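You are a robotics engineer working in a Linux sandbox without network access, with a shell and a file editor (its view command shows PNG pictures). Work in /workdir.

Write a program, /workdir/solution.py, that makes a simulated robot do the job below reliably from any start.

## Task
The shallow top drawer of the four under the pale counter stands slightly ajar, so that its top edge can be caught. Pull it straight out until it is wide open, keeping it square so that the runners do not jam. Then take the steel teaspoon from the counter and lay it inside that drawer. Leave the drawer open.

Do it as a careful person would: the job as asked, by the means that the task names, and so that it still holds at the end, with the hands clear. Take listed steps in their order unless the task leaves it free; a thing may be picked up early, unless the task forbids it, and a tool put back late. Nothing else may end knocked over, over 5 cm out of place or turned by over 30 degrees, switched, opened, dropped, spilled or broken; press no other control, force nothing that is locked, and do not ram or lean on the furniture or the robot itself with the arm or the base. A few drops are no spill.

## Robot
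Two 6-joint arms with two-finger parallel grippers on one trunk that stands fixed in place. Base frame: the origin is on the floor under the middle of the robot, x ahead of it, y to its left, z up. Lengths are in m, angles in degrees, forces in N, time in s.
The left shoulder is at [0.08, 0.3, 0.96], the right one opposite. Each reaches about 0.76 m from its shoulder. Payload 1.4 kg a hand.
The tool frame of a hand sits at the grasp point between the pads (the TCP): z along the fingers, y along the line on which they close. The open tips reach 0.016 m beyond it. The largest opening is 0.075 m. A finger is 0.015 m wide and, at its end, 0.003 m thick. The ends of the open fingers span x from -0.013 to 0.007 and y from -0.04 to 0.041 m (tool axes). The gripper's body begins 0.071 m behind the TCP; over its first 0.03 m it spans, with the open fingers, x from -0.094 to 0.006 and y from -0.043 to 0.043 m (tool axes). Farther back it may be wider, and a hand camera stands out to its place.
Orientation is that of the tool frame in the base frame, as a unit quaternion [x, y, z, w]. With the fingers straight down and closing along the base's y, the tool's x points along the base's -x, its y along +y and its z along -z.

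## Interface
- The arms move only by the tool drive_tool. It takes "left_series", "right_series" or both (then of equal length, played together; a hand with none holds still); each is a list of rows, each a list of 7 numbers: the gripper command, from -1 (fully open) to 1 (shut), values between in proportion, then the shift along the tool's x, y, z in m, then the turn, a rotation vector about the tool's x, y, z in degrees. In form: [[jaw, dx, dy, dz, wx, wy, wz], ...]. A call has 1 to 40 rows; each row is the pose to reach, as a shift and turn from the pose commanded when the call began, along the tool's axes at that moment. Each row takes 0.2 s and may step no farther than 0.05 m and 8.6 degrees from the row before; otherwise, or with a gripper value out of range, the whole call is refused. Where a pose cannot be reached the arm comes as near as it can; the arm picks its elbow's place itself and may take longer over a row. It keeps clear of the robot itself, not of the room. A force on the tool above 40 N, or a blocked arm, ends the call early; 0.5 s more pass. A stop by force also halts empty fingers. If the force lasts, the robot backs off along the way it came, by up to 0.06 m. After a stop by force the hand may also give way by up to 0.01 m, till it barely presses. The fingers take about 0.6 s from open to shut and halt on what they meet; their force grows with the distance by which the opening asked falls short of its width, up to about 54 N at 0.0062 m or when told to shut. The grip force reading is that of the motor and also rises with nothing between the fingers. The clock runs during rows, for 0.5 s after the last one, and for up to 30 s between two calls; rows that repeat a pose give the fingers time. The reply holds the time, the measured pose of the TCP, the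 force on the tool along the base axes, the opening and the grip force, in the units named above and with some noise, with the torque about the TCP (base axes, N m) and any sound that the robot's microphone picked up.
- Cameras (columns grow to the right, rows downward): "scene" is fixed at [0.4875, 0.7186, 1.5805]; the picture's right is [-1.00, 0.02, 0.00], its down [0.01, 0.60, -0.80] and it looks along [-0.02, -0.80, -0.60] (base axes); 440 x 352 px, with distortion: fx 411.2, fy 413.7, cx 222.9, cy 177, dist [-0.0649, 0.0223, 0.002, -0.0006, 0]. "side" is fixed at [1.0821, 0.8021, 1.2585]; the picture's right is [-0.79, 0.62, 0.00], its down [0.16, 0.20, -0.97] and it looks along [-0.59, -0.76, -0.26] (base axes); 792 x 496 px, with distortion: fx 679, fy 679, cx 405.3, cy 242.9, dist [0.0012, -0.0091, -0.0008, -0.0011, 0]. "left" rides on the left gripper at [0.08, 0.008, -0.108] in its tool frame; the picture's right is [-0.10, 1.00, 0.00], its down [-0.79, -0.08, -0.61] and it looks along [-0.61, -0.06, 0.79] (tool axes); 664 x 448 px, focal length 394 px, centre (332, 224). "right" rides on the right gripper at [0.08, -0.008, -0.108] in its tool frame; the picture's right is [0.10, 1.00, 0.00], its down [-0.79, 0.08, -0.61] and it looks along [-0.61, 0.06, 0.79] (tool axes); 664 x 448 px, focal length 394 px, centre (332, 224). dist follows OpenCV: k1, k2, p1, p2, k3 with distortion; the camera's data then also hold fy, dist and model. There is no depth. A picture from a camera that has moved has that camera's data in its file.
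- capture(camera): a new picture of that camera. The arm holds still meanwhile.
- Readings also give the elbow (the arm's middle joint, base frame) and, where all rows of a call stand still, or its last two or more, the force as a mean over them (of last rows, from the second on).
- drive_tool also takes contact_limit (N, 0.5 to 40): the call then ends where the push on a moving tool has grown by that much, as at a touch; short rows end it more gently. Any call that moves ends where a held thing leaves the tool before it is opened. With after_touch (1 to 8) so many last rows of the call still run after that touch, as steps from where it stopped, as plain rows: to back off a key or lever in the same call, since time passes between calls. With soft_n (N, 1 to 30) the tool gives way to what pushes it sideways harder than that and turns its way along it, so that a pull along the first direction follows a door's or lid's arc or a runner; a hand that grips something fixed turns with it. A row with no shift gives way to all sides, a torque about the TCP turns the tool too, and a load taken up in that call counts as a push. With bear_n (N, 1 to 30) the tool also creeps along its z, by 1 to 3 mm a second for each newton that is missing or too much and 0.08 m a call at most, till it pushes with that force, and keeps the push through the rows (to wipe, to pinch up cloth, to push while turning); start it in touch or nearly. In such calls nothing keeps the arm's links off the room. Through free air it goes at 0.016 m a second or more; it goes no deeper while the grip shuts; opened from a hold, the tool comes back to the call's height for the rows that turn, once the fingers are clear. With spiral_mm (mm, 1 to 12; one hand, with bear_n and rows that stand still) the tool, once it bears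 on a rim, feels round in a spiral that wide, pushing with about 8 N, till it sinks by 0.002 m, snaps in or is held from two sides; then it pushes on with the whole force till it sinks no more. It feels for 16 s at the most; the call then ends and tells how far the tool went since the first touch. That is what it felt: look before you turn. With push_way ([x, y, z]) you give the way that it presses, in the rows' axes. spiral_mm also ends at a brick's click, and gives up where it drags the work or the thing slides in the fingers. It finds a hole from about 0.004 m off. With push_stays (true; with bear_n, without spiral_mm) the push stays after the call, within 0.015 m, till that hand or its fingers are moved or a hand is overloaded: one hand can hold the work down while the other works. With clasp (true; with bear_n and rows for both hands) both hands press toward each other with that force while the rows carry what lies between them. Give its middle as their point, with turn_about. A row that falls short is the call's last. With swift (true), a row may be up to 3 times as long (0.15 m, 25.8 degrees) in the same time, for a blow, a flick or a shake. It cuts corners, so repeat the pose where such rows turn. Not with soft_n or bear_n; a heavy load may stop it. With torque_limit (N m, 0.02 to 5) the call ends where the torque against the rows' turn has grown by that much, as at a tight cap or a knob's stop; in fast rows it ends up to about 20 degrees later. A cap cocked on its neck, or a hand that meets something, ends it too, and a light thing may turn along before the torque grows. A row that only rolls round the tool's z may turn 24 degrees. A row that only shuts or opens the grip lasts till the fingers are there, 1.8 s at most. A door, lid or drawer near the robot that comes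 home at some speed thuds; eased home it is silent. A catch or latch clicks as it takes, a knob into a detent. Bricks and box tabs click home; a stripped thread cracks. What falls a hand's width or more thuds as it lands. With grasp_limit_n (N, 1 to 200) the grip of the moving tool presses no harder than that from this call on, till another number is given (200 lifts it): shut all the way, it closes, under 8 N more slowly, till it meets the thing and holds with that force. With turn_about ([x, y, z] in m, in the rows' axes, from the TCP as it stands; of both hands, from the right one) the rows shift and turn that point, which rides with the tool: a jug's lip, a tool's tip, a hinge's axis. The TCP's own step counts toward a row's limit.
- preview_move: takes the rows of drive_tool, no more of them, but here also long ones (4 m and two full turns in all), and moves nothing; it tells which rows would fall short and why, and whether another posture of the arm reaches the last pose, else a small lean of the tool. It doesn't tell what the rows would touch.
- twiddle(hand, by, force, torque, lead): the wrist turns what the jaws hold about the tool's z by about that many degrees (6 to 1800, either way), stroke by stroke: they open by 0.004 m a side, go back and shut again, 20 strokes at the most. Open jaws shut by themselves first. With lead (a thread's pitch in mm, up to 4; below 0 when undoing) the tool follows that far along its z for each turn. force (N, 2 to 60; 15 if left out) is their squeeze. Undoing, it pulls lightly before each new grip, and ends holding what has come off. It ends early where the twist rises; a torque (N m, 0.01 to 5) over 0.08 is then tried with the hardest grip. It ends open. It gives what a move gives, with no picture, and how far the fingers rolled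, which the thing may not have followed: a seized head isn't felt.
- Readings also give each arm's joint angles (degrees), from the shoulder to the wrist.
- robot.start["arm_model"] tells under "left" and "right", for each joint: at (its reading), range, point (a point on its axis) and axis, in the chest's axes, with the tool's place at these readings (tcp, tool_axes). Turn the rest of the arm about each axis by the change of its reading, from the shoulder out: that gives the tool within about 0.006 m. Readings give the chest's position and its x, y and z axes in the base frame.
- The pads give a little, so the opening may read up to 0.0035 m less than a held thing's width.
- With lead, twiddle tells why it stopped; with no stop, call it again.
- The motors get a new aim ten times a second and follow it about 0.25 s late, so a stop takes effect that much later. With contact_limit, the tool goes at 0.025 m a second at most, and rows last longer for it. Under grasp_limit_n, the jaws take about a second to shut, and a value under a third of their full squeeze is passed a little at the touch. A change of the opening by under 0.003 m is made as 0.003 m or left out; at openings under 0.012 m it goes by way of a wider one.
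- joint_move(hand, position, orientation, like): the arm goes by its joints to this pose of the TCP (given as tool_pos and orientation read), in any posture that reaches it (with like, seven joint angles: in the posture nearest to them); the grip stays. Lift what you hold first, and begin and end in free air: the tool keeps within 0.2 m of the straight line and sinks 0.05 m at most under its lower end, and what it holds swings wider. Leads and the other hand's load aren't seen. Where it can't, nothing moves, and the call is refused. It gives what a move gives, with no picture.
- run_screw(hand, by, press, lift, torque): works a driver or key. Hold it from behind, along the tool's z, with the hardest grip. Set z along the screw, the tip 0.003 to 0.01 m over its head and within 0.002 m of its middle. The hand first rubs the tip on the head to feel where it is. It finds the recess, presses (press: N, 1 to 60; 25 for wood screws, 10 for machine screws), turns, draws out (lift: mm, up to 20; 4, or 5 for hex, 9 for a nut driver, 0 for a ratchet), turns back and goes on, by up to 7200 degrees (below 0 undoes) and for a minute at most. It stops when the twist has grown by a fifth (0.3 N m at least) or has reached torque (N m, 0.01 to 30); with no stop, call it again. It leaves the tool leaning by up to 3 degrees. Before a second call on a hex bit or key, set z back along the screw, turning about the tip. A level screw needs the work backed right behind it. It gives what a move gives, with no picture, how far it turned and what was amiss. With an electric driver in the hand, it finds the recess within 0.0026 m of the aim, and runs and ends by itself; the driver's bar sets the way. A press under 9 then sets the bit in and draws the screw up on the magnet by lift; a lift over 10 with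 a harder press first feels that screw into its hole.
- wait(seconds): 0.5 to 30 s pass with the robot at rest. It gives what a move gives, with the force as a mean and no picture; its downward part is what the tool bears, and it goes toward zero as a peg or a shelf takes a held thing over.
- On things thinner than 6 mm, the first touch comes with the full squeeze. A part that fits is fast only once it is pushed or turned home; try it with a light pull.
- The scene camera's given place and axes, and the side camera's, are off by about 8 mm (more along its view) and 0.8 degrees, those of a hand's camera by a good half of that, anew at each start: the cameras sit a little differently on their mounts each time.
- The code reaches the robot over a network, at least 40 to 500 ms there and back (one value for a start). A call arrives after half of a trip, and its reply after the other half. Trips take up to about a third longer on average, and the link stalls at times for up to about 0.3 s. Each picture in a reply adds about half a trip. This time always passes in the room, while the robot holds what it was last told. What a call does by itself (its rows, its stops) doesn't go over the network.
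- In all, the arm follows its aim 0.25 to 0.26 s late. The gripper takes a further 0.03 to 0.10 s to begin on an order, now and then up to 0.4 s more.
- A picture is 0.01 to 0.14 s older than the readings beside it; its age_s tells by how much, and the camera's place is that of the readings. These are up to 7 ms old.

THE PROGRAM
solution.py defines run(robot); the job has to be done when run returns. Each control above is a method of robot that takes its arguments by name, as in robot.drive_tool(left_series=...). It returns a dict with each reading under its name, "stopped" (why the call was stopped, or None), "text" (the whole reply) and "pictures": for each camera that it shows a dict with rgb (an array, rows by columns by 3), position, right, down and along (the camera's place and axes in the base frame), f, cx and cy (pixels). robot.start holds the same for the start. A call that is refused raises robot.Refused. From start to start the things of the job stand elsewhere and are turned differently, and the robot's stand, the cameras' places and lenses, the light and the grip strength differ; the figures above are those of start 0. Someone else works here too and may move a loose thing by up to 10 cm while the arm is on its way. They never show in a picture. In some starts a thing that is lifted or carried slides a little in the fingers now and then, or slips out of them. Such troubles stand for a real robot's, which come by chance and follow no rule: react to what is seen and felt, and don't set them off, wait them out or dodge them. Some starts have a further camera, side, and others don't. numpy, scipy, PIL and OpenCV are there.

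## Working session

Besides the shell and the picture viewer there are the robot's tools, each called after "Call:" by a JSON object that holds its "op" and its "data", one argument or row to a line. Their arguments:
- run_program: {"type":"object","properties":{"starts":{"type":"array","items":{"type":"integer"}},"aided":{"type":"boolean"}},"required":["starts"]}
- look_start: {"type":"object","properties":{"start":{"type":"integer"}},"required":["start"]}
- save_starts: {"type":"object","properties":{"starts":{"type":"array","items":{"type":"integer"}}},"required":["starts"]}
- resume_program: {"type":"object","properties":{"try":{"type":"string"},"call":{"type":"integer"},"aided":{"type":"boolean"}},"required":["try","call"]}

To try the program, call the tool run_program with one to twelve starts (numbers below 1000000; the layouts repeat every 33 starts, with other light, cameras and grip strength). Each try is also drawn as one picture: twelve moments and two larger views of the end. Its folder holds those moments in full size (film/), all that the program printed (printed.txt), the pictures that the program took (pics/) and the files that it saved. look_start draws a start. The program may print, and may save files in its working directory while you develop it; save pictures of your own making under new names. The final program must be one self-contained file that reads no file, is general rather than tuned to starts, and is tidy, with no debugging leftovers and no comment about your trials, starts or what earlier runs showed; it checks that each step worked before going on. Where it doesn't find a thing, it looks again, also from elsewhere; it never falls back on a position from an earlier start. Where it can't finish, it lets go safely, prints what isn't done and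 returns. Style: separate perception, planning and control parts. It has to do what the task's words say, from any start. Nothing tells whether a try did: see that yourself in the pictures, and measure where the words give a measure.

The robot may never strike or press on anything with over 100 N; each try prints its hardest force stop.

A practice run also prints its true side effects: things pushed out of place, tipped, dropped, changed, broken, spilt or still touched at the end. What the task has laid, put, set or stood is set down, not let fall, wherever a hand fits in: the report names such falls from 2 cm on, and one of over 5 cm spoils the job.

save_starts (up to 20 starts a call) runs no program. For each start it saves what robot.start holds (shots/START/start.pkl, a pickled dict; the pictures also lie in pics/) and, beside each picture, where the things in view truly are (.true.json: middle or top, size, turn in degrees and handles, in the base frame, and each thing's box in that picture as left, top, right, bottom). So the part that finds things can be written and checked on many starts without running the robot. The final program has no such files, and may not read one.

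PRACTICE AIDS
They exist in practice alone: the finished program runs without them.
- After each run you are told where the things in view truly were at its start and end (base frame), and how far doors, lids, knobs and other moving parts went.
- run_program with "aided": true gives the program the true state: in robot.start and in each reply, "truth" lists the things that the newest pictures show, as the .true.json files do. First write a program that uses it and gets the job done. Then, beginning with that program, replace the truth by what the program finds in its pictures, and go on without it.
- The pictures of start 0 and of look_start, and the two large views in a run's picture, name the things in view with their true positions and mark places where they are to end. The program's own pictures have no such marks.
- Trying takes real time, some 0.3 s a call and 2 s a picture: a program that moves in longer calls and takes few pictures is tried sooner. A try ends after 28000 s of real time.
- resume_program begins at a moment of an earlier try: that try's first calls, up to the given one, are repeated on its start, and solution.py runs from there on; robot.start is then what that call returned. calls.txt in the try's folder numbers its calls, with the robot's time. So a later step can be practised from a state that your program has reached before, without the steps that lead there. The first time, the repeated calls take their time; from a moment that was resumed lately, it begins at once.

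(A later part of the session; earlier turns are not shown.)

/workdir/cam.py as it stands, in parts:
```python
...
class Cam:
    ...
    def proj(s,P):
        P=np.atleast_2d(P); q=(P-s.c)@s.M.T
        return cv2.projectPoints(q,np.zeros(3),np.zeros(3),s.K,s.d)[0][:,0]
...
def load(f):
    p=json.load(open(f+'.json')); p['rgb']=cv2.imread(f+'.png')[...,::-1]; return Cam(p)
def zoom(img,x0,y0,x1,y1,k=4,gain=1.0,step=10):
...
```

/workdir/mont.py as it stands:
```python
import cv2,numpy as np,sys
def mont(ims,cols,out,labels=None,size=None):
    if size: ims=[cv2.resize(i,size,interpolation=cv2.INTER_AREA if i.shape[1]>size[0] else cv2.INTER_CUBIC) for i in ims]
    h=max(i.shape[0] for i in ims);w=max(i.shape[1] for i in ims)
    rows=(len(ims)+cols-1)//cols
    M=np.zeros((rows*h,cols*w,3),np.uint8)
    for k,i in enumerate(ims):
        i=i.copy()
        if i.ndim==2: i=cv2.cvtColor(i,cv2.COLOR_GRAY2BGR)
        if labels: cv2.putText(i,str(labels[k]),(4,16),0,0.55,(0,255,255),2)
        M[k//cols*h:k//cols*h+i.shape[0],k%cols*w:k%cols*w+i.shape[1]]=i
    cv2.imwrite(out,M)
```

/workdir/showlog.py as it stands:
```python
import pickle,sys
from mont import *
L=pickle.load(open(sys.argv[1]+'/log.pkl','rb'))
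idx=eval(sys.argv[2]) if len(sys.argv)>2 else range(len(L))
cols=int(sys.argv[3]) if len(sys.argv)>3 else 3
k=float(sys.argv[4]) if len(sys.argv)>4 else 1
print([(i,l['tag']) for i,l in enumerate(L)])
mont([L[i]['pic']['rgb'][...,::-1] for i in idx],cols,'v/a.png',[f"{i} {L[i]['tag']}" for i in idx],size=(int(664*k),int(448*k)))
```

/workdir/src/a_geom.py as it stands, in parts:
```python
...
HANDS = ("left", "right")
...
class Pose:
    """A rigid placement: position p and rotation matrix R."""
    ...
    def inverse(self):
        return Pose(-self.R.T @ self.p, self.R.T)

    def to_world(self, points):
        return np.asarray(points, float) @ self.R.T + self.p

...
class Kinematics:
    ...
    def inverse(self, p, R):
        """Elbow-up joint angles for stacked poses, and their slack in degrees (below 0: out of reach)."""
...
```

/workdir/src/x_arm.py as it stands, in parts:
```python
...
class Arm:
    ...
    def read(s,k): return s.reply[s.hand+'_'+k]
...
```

```bash
cd /workdir; for s in 12 31 5; do echo == $s; grep -n "^l \|^{" runs/005_start$s/printed.txt | sed -n 5,22p | cut -c1-290 | sed "s/'name.*'now'/now/"; python3 - <<E
import pickle
L=pickle.load(open('runs/005_start$s/log.pkl','rb'))
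last=None
for i,l in enumerate(L):
    t=[x['centre'] for x in l['truth'] if x['name']=='teaspoon']
    if t and t!=last: print(i,l['tag'],l['hand'],l['tool'][0],t); last=t
E
done; python3 showlog.py runs/005_start12 "[0,1,2,4,5,7,11,12,13,20,22,23]" 3 0.85
```

```text
== 12
18:l grip t 35.7 at [0.3746 0.2404 1.0481] err [0.3 0.  0.1] [-0.  -0.1  0. ] F [0.8, 0.5, -0.2] op 0.0749 0.0 None 
20:l mid t 40.5 at [0.5402 0.0745 0.8314] err [-0.5 -3.8  5.6] [-0.2  0.3 -0.2] F [-3.5, 1.9, 4.4] op 0.0749 0.0 None 
21:l near t 41.6 at [0.5789 0.0462 0.8205] err [3.7 2.4 5.1] [-0.2 -1.2 -0.2] F [-3.5, 2.4, 4.6] op 0.0749 0.0 None 
22:l at t 43.3 at [0.6099 0.0089 0.8056] err [ 0.1 -0.3  0.6] [ 0.1 -0.4 -0.2] F [-3.7, 2.3, 0.2] op 0.0749 0.0 None 
23:l grip t 44.9 at [0.6081 0.0105 0.7937] err [ -1.8   1.6 -11.9] [-2.7  5.1  1.4] F [-3.3, 2.2, 2.5] op 0.0119 58.3 None 
24:l pull t 47.7 at [0.5061 0.1125 0.7923] err [ 74.8 -74.8  -1.4] [-1.   0.9  0.1] F [4.5, -3.5, 0.0] op 0.0115 57.9 None {'left hand out of reach, approached as far as the arm can': 'row 11 (row 11: joint 4 at its end (1 is at the shoulder); short by 0.01 m and 0.0 degrees)'}
25:{now: 0.1924, 'shut_open': [0.0, 0.475]}
26:l grip t 49.2 at [0.5028 0.1164 0.7901] err [-3.3  3.9 -2.2] [ 1.7 -0.6 -0.1] F [0.0, -1.6, -3.2] op 0.0749 0.1 None 
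27:l back t 50.1 at [0.5028 0.1164 0.7901] err [ 27.5 -27.3  -9.9] [0. 0. 0.] F [0.2, -0.7, -2.0] op 0.0749 0.0 None {'left hand out of reach, approached as far as the arm can': 'row 1 (row 1: joint 4 at its end (1 is at the shoulder); short by 0.021 m and 0.0 degrees)'}
28:l  t 51.8 at [0.5021 0.1166 0.9227] err [-0.7  0.2  2.6] [-0.1 -0.7  0.2] F [0.2, 0.4, -4.3] op 0.0749 0.0 None 
29:l  t 54.4 at [0.5401 0.0813 0.9329] err [-1.5  2.9  7.9] [-0.4 -1.1  0.6] F [-7.0, 4.2, -2.6] op 0.0749 0.0 None 
30:l down t 56.4 at [0.5448 0.0783 0.8592] err [ 3.2 -0.1  4.2] [ 0.3 -0.2 -0.2] F [4.0, -1.0, 1.3] op 0.0749 0.1 None 
31:l grip t 58.0 at [0.5357 0.0884 0.8542] err [-9.1 10.1 -5. ] [1.3 2.4 5.6] F [0.3, -2.9, 2.5] op 0.0274 58.0 None 
32:l pull t 60.8 at [0.4533 0.1695 0.8555] err [ 16.6 -17.9   1.3] [4.8 6.3 1.7] F [3.6, -10.1, 6.1] op 0.0223 58.2 None 
33:{now: 0.3056, 'shut_open': [0.0, 0.475]}
34:l stop t 62.5 at [0.4368 0.1852 0.8554] err [-2.4  1.6 -0.1] [ 0.2  0.9 -0.1] F [2.0, -8.8, 7.9] op 0.0218 57.7 None 
35:{now: 0.3286, 'shut_open': [0.0, 0.475]}
36:l stop t 64.2 at [0.4218 0.1993 0.855 ] err [-0.9 -0.  -0.4] [ 0.1  0.2 -0. ] F [1.2, -9.1, 7.7] op 0.0218 58.1 None 
0 r0 right [ 0.3309 -0.2495  1.1222] [[0.536, -0.263, 0.917]]
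33 spoon right [ 0.4771 -0.2669  0.9692] [[0.607, -0.319, 0.917]]
== 31
18:l grip t 36.4 at [0.3757 0.2407 1.0503] err [ 0.  -0.1 -0.1] [ 0.  -0.  -0.1] F [-0.6, 0.9, -1.7] op 0.0748 0.1 None 
19:l far t 41.0 at [0.6503 0.1222 0.8556] err [ 9.2  2.4 17.3] [-0.4 -1.5  0.6] F [-1.3, 0.9, 0.7] op 0.0748 0.1 None 
20:l mid t 42.4 at [0.6792 0.0748 0.8263] err [-3.5 -3.5  0.5] [ 0.2 -0.8 -0.7] F [-4.8, 2.0, 4.4] op 0.0748 0.0 None 
21:l near t 43.5 at [0.7173 0.043  0.8143] err [ 0.1 -0.8 -1.1] [-0.2  0.  -0.3] F [-8.9, 3.5, 5.2] op 0.0748 0.0 None 
22:l at t 45.1 at [0.7549 0.011  0.8039] err [ 3.1  1.8 -1.1] [0.3 0.5 0.1] F [-13.3, 6.3, 5.9] op 0.0748 0.1 None 
23:l grip t 46.7 at [0.7547 0.011  0.8024] err [-0.2  0.  -1.5] [0.2 0.4 0.4] F [-1.6, 1.4, 1.8] op 0.0117 59.3 None 
24:l pull t 50.7 at [0.5829 0.1891 0.7982] err [ 5.   1.3 -4.2] [-0.5 -0.5  1. ] F [7.9, -1.2, -0.1] op 0.0117 59.2 None 
25:{now: 0.2955, 'shut_open': [0.0, 0.475]}
26:l grip t 52.7 at [0.5826 0.1882 0.7978] err [-0.3 -0.9 -0.4] [-0.1  0.1  0. ] F [0.1, 0.1, 0.4] op 0.075 0.0 None 
27:l back t 53.7 at [0.5494 0.2143 0.7982] err [-4.9 -0.8 -8.2] [ 0.2  1.8 -0.9] F [2.5, -1.3, -5.8] op 0.075 0.1 None 
28:l  t 55.5 at [0.5444 0.2149 0.9314] err [-5.   0.6  3.2] [ 0.1 -0.7  0. ] F [0.9, -0.6, -4.1] op 0.075 0.0 None 
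30:l down t 58.3 at [0.611  0.1517 0.8611] err [1.4 0.3 6.1] [-0.5 -1.  -0.3] F [-9.2, 2.8, 0.3] op 0.075 0.1 None 
31:l grip t 59.9 at [0.6096 0.1526 0.8607] err [-1.4  0.9 -0.4] [0.8 0.4 0.4] F [-1.4, 0.6, 0.8] op 0.0281 58.6 None 
32:l pull t 61.0 at [0.6033 0.1612 0.8608] err [ 92.7 -90.4   0.1] [ 0.3 -0.3  0.3] F [9.5, -3.8, 2.7] op 0.0279 59.9 None {'left hand out of reach, approached as far as the arm can': 'row 2 (row 2: joint 6 at its end (1 is at the shoulder); short by 0.012 m and 0.0 degrees)'}
33:{now: 0.3053, 'shut_open': [0.0, 0.475]}
34:l stop t 62.2 at [0.6001 0.1641 0.8606] err [ 10.9 -11.2  -0.2] [ 0.  -0.1  0.2] F [10.8, -3.0, 2.3] op 0.0279 59.4 None {'left hand out of reach, approached as far as the arm can': 'row 2 (row 2: joint 6 at its end (1 is at the shoulder); short by 0.007 m and 1.0 degrees)'}
35:{now: 0.3096, 'shut_open': [0.0, 0.475]}
36:l stop t 63.6 at [0.5857 0.1778 0.8607] err [-0.3 -0.4  0.1] [ 0.5 -0.5  0.7] F [13.0, -1.5, 3.2] op 0.0279 58.9 None 
0 r0 right [ 0.3297 -0.2481  1.1261] [[0.651, -0.211, 0.917]]
33 spoon right [ 0.5953 -0.22    0.9576] [[0.622, -0.3, 0.917]]
== 5
18:l grip t 39.6 at [0.3792 0.242  1.0465] err [ 1.2 -0.4  2.1] [-0.4 -0.3 -0.1] F [-2.2, -0.3, -2.4] op 0.0743 0.0 None 
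19:l far t 44.5 at [0.5721 0.1189 0.8471] err [ 1.9 -1.   8.9] [-0.3 -0.8 -0. ] F [3.1, 0.7, -1.8] op 0.0743 0.0 None 
20:l mid t 46.1 at [0.6094 0.0781 0.8273] err [-2.3 -0.2  1.5] [ 0.  -1.2 -0.9] F [-2.4, 3.0, 4.1] op 0.0743 0.1 None 
21:l near t 47.5 at [0.6448 0.0424 0.8154] err [-1.4 -1.4  0. ] [0.2 0.2 0.2] F [-6.4, 3.3, 3.8] op 0.0743 0.1 None 
22:l at t 49.3 at [0.6832 0.0093 0.8067] err [2.4 0.1 1.7] [0.2 0.2 0.2] F [-8.4, 4.5, 5.2] op 0.0743 0.0 None 
23:l grip t 51.1 at [0.6863 0.0074 0.8164] err [ 3.1 -1.9  9.7] [ 0.6 -2.4 -0.5] F [0.3, 0.6, 1.8] op 0.0104 51.4 None 
24:l pull t 55.2 at [0.5119 0.1851 0.8142] err [ 2.4  0.9 -2.2] [ 1.  -0.3  1.1] F [5.3, -0.6, -0.2] op 0.0104 51.1 None 
25:{now: 0.2965, 'shut_open': [0.0, 0.475]}
26:l grip t 57.2 at [0.512  0.1849 0.8141] err [ 0.1 -0.2 -0.1] [0.3 0.  0.1] F [-0.5, -1.1, 1.2] op 0.0745 0.1 None {'left hand out of reach, approached as far as the arm can': 'row 1 (row 1: joint 4 at its end (1 is at the shoulder); short by 0.0 m and 4.0 degrees)'}
27:l back t 58.1 at [0.5119 0.1847 0.8143] err [ 28.3 -27.2  -7.9] [ 0.  -0.1 -0.1] F [0.8, 0.3, -1.7] op 0.0745 0.1 None {'left hand out of reach, approached as far as the arm can': 'row 1 (row 1: joint 4 at its end (1 is at the shoulder); short by 0.026 m and 0.0 degrees)'}
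28:l  t 60.3 at [0.5122 0.1865 0.9467] err [0.3 1.8 2.4] [-0.2  0.2  0.7] F [-0.2, -0.4, 2.3] op 0.0745 0.0 None 
30:l down t 63.3 at [0.5392 0.1505 0.8575] err [ 0.6 -0.9  2.5] [-0.4 -0.2 -0.6] F [-8.8, 3.3, 0.5] op 0.0745 0.1 None 
31:l grip t 65.1 at [0.5406 0.1492 0.8587] err [ 1.4 -1.3  1.2] [-0.1 -0.4 -0.2] F [-3.4, 1.3, 0.4] op 0.0324 50.9 None 
32:l pull t 66.9 at [0.5164 0.1756 0.8599] err [ 74.8 -72.6   1.2] [-0.6 -2.9 -0.3] F [11.5, -5.8, 0.7] op 0.0326 51.2 None {'left hand out of reach, approached as far as the arm can': 'row 4 (row 4: joint 6 at its end (1 is at the shoulder); short by 0.001 m and 0.0 degrees)'}
33:{now: 0.3316, 'shut_open': [0.0, 0.475]}
34:l stop t 68.1 at [0.5162 0.1757 0.8596] err [ 13.9 -14.   -0.3] [ 0.1  0.1 -0. ] F [7.8, -4.3, 0.5] op 0.0326 50.7 None {'left hand out of reach, approached as far as the arm can': 'row 1 (row 1: joint 6 at its end (1 is at the shoulder); short by 0.007 m and 0.0 degrees)'}
35:{now: 0.3316, 'shut_open': [0.0, 0.475]}
36:l stop t 69.5 at [0.5059 0.1856 0.8598] err [ 3.8 -4.2  0.2] [ 0.3 -0.2  0.2] F [9.8, -3.3, -0.7] op 0.0324 51.0 None {'left hand out of reach, approached as far as the arm can': 'row 4 (row 4: joint 6 at its end (1 is at the shoulder); short by 0.006 m and 1.0 degrees)'}
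0 r0 right [ 0.3279 -0.2478  1.1204] [[0.647, -0.118, 0.917]]
31 spoon right [ 0.5844 -0.136   0.9704] [[0.703, -0.082, 0.917]]
32 spoon right [ 0.5979 -0.1319  0.9434] [[0.727, -0.065, 0.917]]
[(0, 'r0'), (1, 'r_grip'), (2, 'r_grip'), (3, 'r_grip'), (4, 'r_stack'), (5, 'r_stack'), (6, 'r_stack'), (7, 'r_stack'), (8, 'r_stack'), (9, 'r_stack'), (10, 'r_stack'), (11, 'survey'), (12, 'l_grip'), (13, 'l_grip'), (14, 'l_grip'), (15, 'far'), (16, 'mid'), (17, 'near'), (18, 'at'), (19, 'pull'), (20, 'back'), (21, 'above'), (22, 'down'), (23, 'edge'), (24, 'pull2'), (25, 'up'), (26, 'scene'), (27, 'side'), (28, 'r_over'), (29, 'r_over'), (30, 'r_over'), (31, 'spoon'), (32, 'spoon'), (33, 'spoon'), (34, 'spoon')]
```

View /workdir/v/a.png

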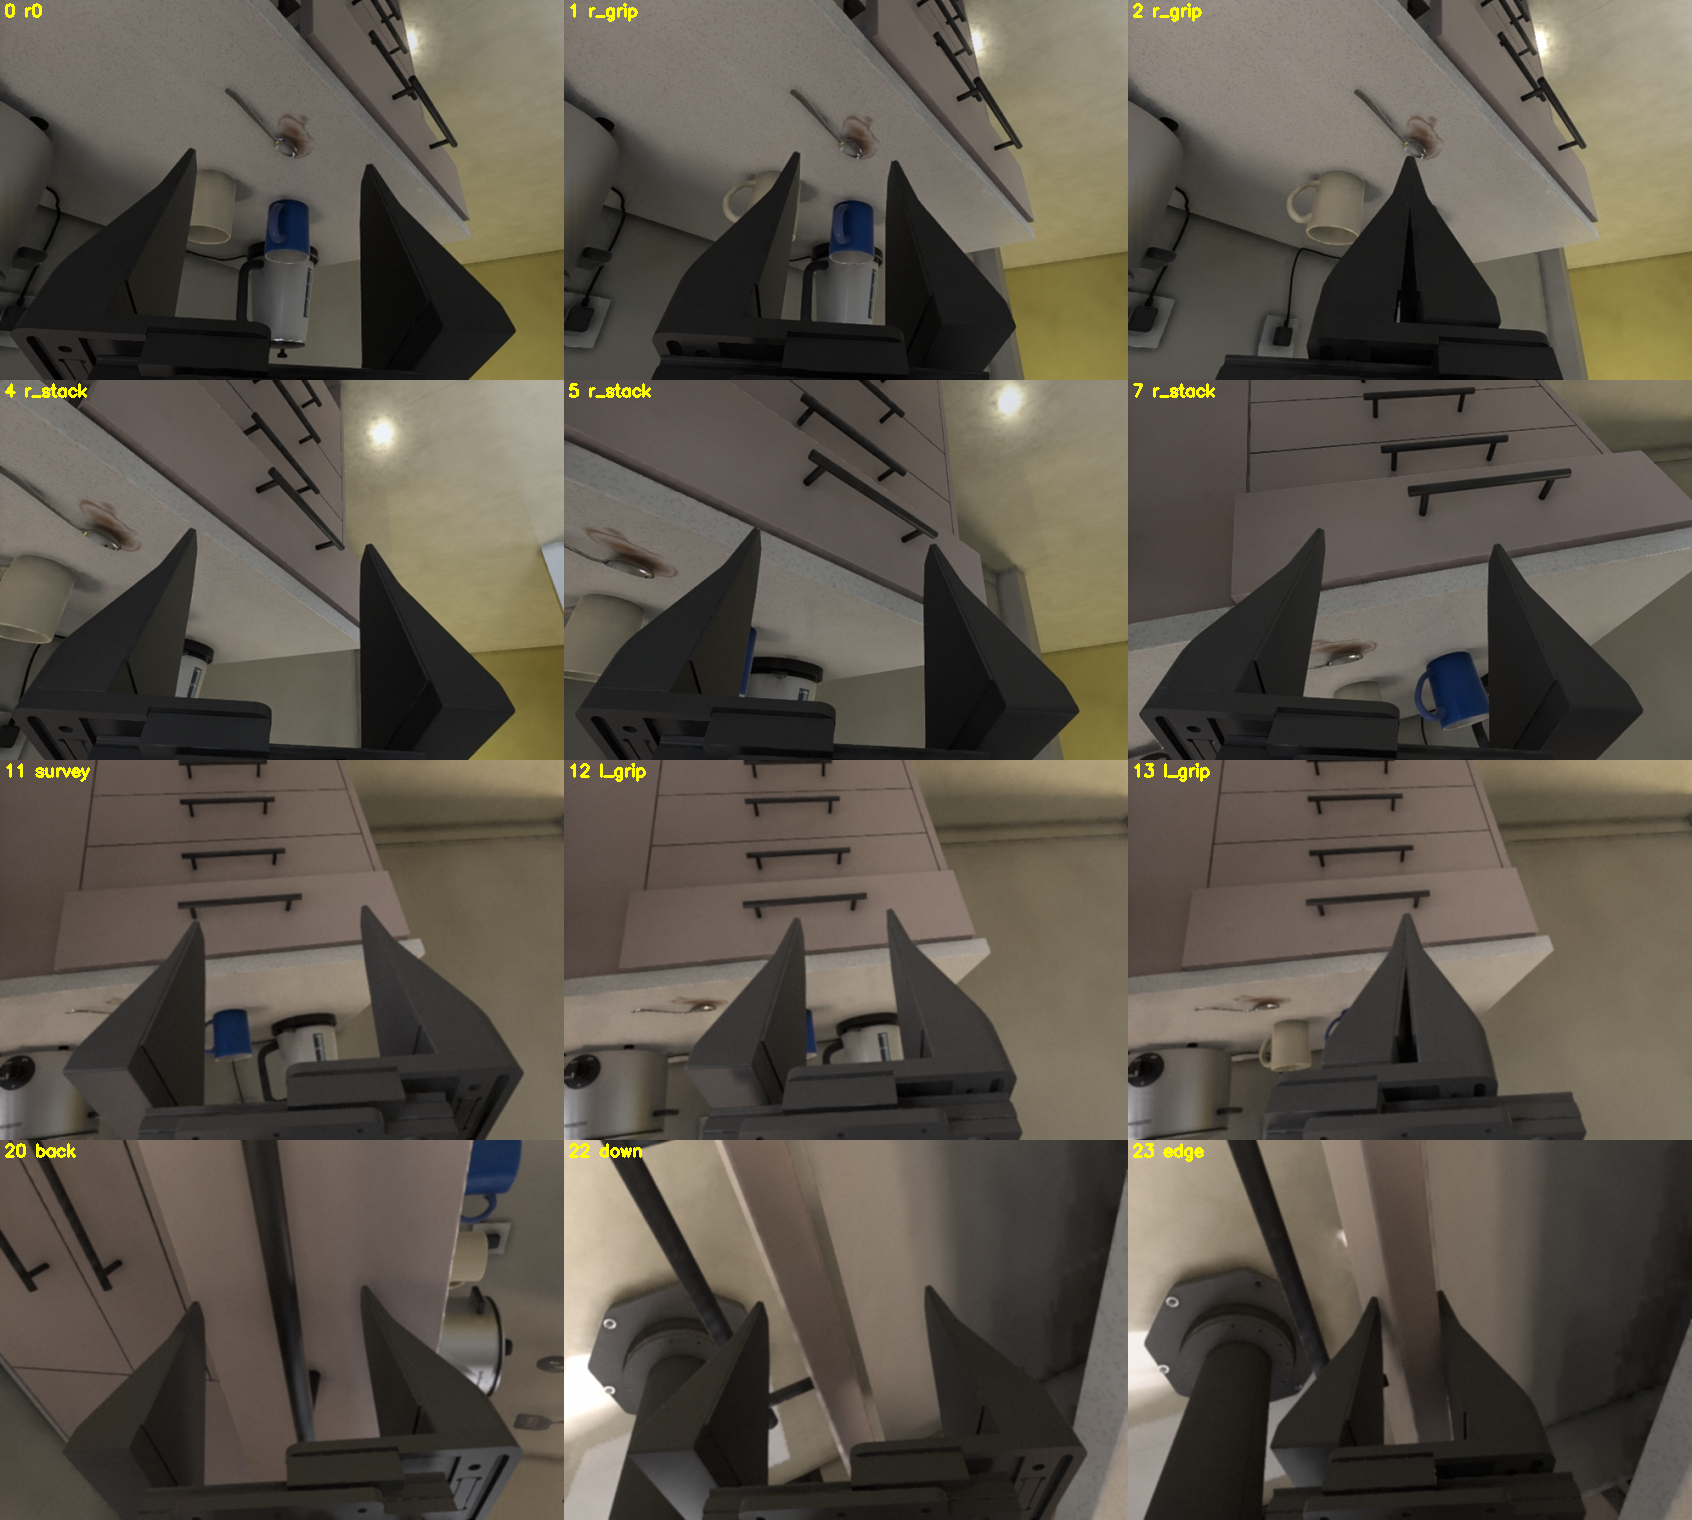

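```bash
cd /workdir; python3 - <<'E'
from cam import *; from mont import *
import pickle
L=pickle.load(open('runs/005_start12/log.pkl','rb'))
cv2.imwrite('v/a.png',np.vstack([zoom(L[11]['pic']['rgb'],50,160,640,448,3,1.8),zoom(L[13]['pic']['rgb'],50,160,640,448,3,1.8)]))
E
```

```text
(no output)
```

View /workdir/v/a.png

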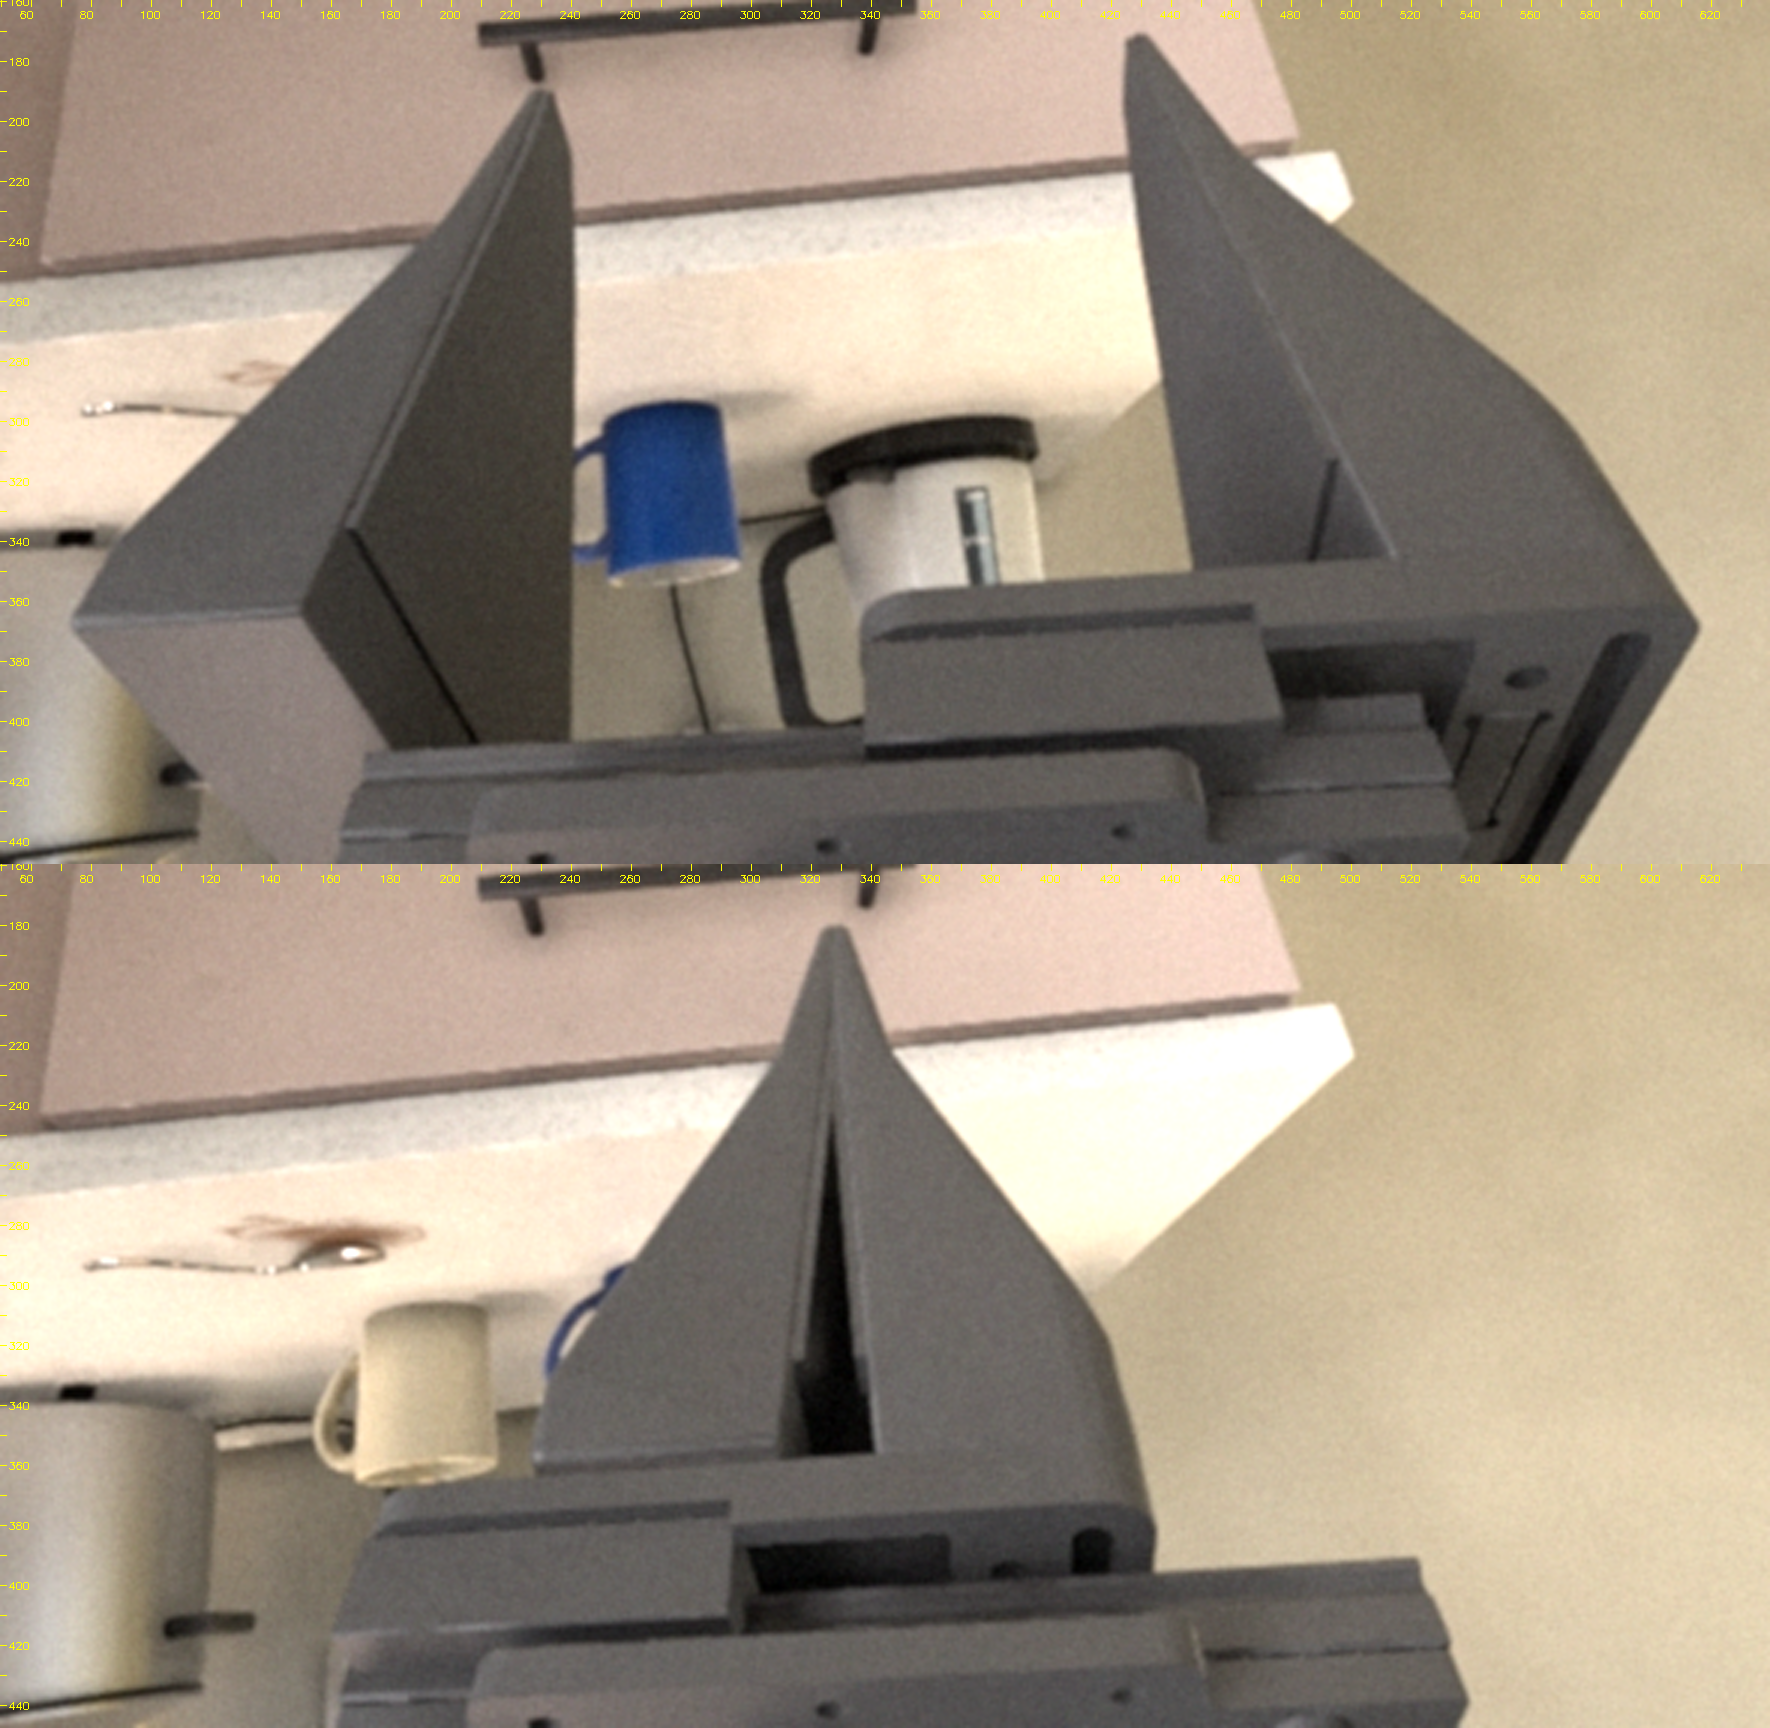

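```bash
cd /workdir; cat > t2.py <<'E'
exec(open('src/a_geom.py').read())
from cam import *
import pickle
np.set_printoptions(precision=4,suppress=True,linewidth=170)
L=pickle.load(open('runs/005_start12/log.pkl','rb'))
print(L[11]['opening'],L[13]['opening'])
for i in (11,0):
    c=Cam(L[i]['pic']);T=Pose(*L[i]['tool']);M=T.inverse()@Pose(c.c,c.M.T);print(M.p,M.R.T)
c=Cam(L[11]['pic']);T=Pose(*L[11]['tool']);M=T.inverse()@Pose(c.c,c.M.T)
def ray(X,Y):
    x,y=50+X/3-.5,160+(Y%864)/3-.5
    return M.R@np.array([(x-332)/394,(y-224)/394,1])
def tri(a,b,sg):
    A=np.c_[ray(*a),-ray(*b)];t=np.linalg.lstsq(A,[0,sg*.0374,0],rcond=None)[0]; return ray(*a)*t[0]
A={'tip':((540,91),(828,927)),'knee':((415,245),(770,1078)),'outer':((75,625),(535,1467)),'inner':((303,610),(775,1445)),'pad':((350,527),(800,1358))}
B={'tip':((1139,35),(841,927)),'knee':((1245,155),(895,1058)),'knee2':((1560,405),(1100,1320)),'outer':((1698,628),(1156,1530)),'br':((865,610),(380,1510))}
ta,tb=tri(*A['tip'],-1),tri(*B['tip'],1)
C=np.array([0.0,0,.016])-(ta+tb)/2;print('cam',C)
for k,v in A.items(): print('A',k,tri(*v,-1)+C)
for k,v in B.items(): print('B',k,tri(*v,1)+C)
for sg,pts in((-1,[(552,95),(570,150),(575,400),(572,740)]),(1,[(1128,38),(1123,100),(1160,380),(1192,570)])):
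    for p in pts: r=ray(*p); print(sg,C+r*(sg*.0374-C[1])/r[1])
E
python3 t2.py
```

```text
0.0751 0.0
[ 0.0772  0.0067 -0.1056] [[-0.0976  0.9952  0.0001]
 [-0.7871 -0.0772 -0.6119]
 [-0.609  -0.0598  0.7909]]
[ 0.0814 -0.0087 -0.1077] [[ 0.0965  0.9953  0.0004]
 [-0.7865  0.0765 -0.6129]
 [-0.61    0.0588  0.7902]]
cam [ 0.0782  0.0093 -0.1127]
A tip [-0.0004 -0.0382  0.016 ]
A knee [ 0.0032 -0.0434 -0.0184]
A outer [-0.0002 -0.0601 -0.0593]
A inner [ 0.     -0.0413 -0.0593]
A pad [ 0.0012 -0.0394 -0.0524]
B tip [0.0004 0.0382 0.016 ]
B knee [ 0.0008  0.0442 -0.0109]
B knee2 [ 0.0004  0.0599 -0.0471]
B outer [-0.0015  0.061  -0.0661]
B br [-0.0005  0.0029 -0.0617]
-1 [-0.0021 -0.0374  0.0175]
-1 [-0.0114 -0.0374  0.0181]
-1 [-0.0336 -0.0374 -0.0071]
-1 [-0.0574 -0.0374 -0.0402]
1 [-0.0014  0.0374  0.0185]
1 [-0.0115  0.0374  0.0195]
1 [-0.0333  0.0374 -0.0107]
1 [-0.043   0.0374 -0.0313]
```

```bash
cd /workdir; cat > t3.py <<'E'
exec(open('src/a_geom.py').read())
from cam import *
from mont import *
import pickle
np.set_printoptions(precision=4,suppress=True,linewidth=170)
ims=[];lab=[]
for s in range(0,33):
    d=pickle.load(open(f'shots/{s}/start.pkl','rb'))
    out=[]
    for h in HANDS:
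        c=Cam(d['pictures'][h]);T=Pose(d[h+'_tool_pos'],Rotation.from_quat(d[h+'_orientation']).as_matrix());M=T.inverse()@Pose(c.c,c.M.T)
        out+=[M.p,M.R[:,2]]
        if s in(0,2,8,12,15,20):
            im=c.img[...,::-1].copy()
            for p in c.proj(T.to_world([[0,-.0382,.016],[0,.0382,.016],[0,.06,-.06],[0,-.06,-.06]])): cv2.circle(im,tuple(int(round(x)) for x in p),3,(0,0,255),-1)
            ims.append(im[140:]);lab.append(f'{s} {h}')
    if s<16: print(s,*out)
mont(ims,4,'v/a.png',lab,size=(498,231))
E
python3 t3.py
```

```text
0 [ 0.0785  0.007  -0.1079] [-0.609  -0.0578  0.7911] [ 0.0812 -0.0083 -0.1076] [-0.6079  0.0595  0.7918]
1 [ 0.0787  0.0068 -0.1081] [-0.6077 -0.0612  0.7918] [ 0.0813 -0.0084 -0.1074] [-0.6083  0.0588  0.7915]
2 [ 0.0785  0.0069 -0.1083] [-0.609  -0.0586  0.791 ] [ 0.0815 -0.0088 -0.1073] [-0.6095  0.0617  0.7904]
3 [ 0.079   0.0066 -0.1077] [-0.6093 -0.0593  0.7907] [ 0.0811 -0.0083 -0.1074] [-0.6077  0.06    0.7919]
4 [ 0.0787  0.0069 -0.1077] [-0.6096 -0.0572  0.7907] [ 0.0814 -0.0088 -0.107 ] [-0.6093  0.0618  0.7906]
5 [ 0.0786  0.007  -0.1077] [-0.6088 -0.0592  0.7911] [ 0.0813 -0.0088 -0.1073] [-0.6111  0.0592  0.7893]
6 [ 0.0788  0.0067 -0.108 ] [-0.6082 -0.059   0.7916] [ 0.0813 -0.0088 -0.1073] [-0.6094  0.0591  0.7907]
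7 [ 0.0788  0.0071 -0.1076] [-0.61   -0.0615  0.79  ] [ 0.0812 -0.0086 -0.1072] [-0.6097  0.0593  0.7904]
8 [ 0.0789  0.0073 -0.1079] [-0.6091 -0.0601  0.7908] [ 0.0815 -0.0086 -0.107 ] [-0.61    0.0612  0.79  ]
9 [ 0.079   0.0071 -0.1077] [-0.6079 -0.0606  0.7917] [ 0.0813 -0.0089 -0.1074] [-0.6082  0.06    0.7915]
10 [ 0.0786  0.0071 -0.108 ] [-0.607  -0.0608  0.7924] [ 0.0816 -0.0085 -0.1074] [-0.6092  0.0585  0.7909]
11 [ 0.0785  0.0066 -0.1077] [-0.6095 -0.0591  0.7906] [ 0.0812 -0.0084 -0.1072] [-0.6088  0.0589  0.7911]
12 [ 0.0771  0.0066 -0.1055] [-0.6082 -0.061   0.7914] [ 0.0812 -0.0086 -0.1072] [-0.6087  0.0602  0.7911]
13 [ 0.0787  0.0069 -0.1078] [-0.6076 -0.0605  0.7919] [ 0.0813 -0.0086 -0.1072] [-0.6083  0.0586  0.7916]
14 [ 0.0787  0.0068 -0.1079] [-0.6085 -0.0604  0.7912] [ 0.0814 -0.0087 -0.1073] [-0.609   0.0592  0.791 ]
15 [ 0.0786  0.0069 -0.1078] [-0.6086 -0.0615  0.7911] [ 0.0813 -0.0086 -0.1074] [-0.6095  0.058   0.7906]
```

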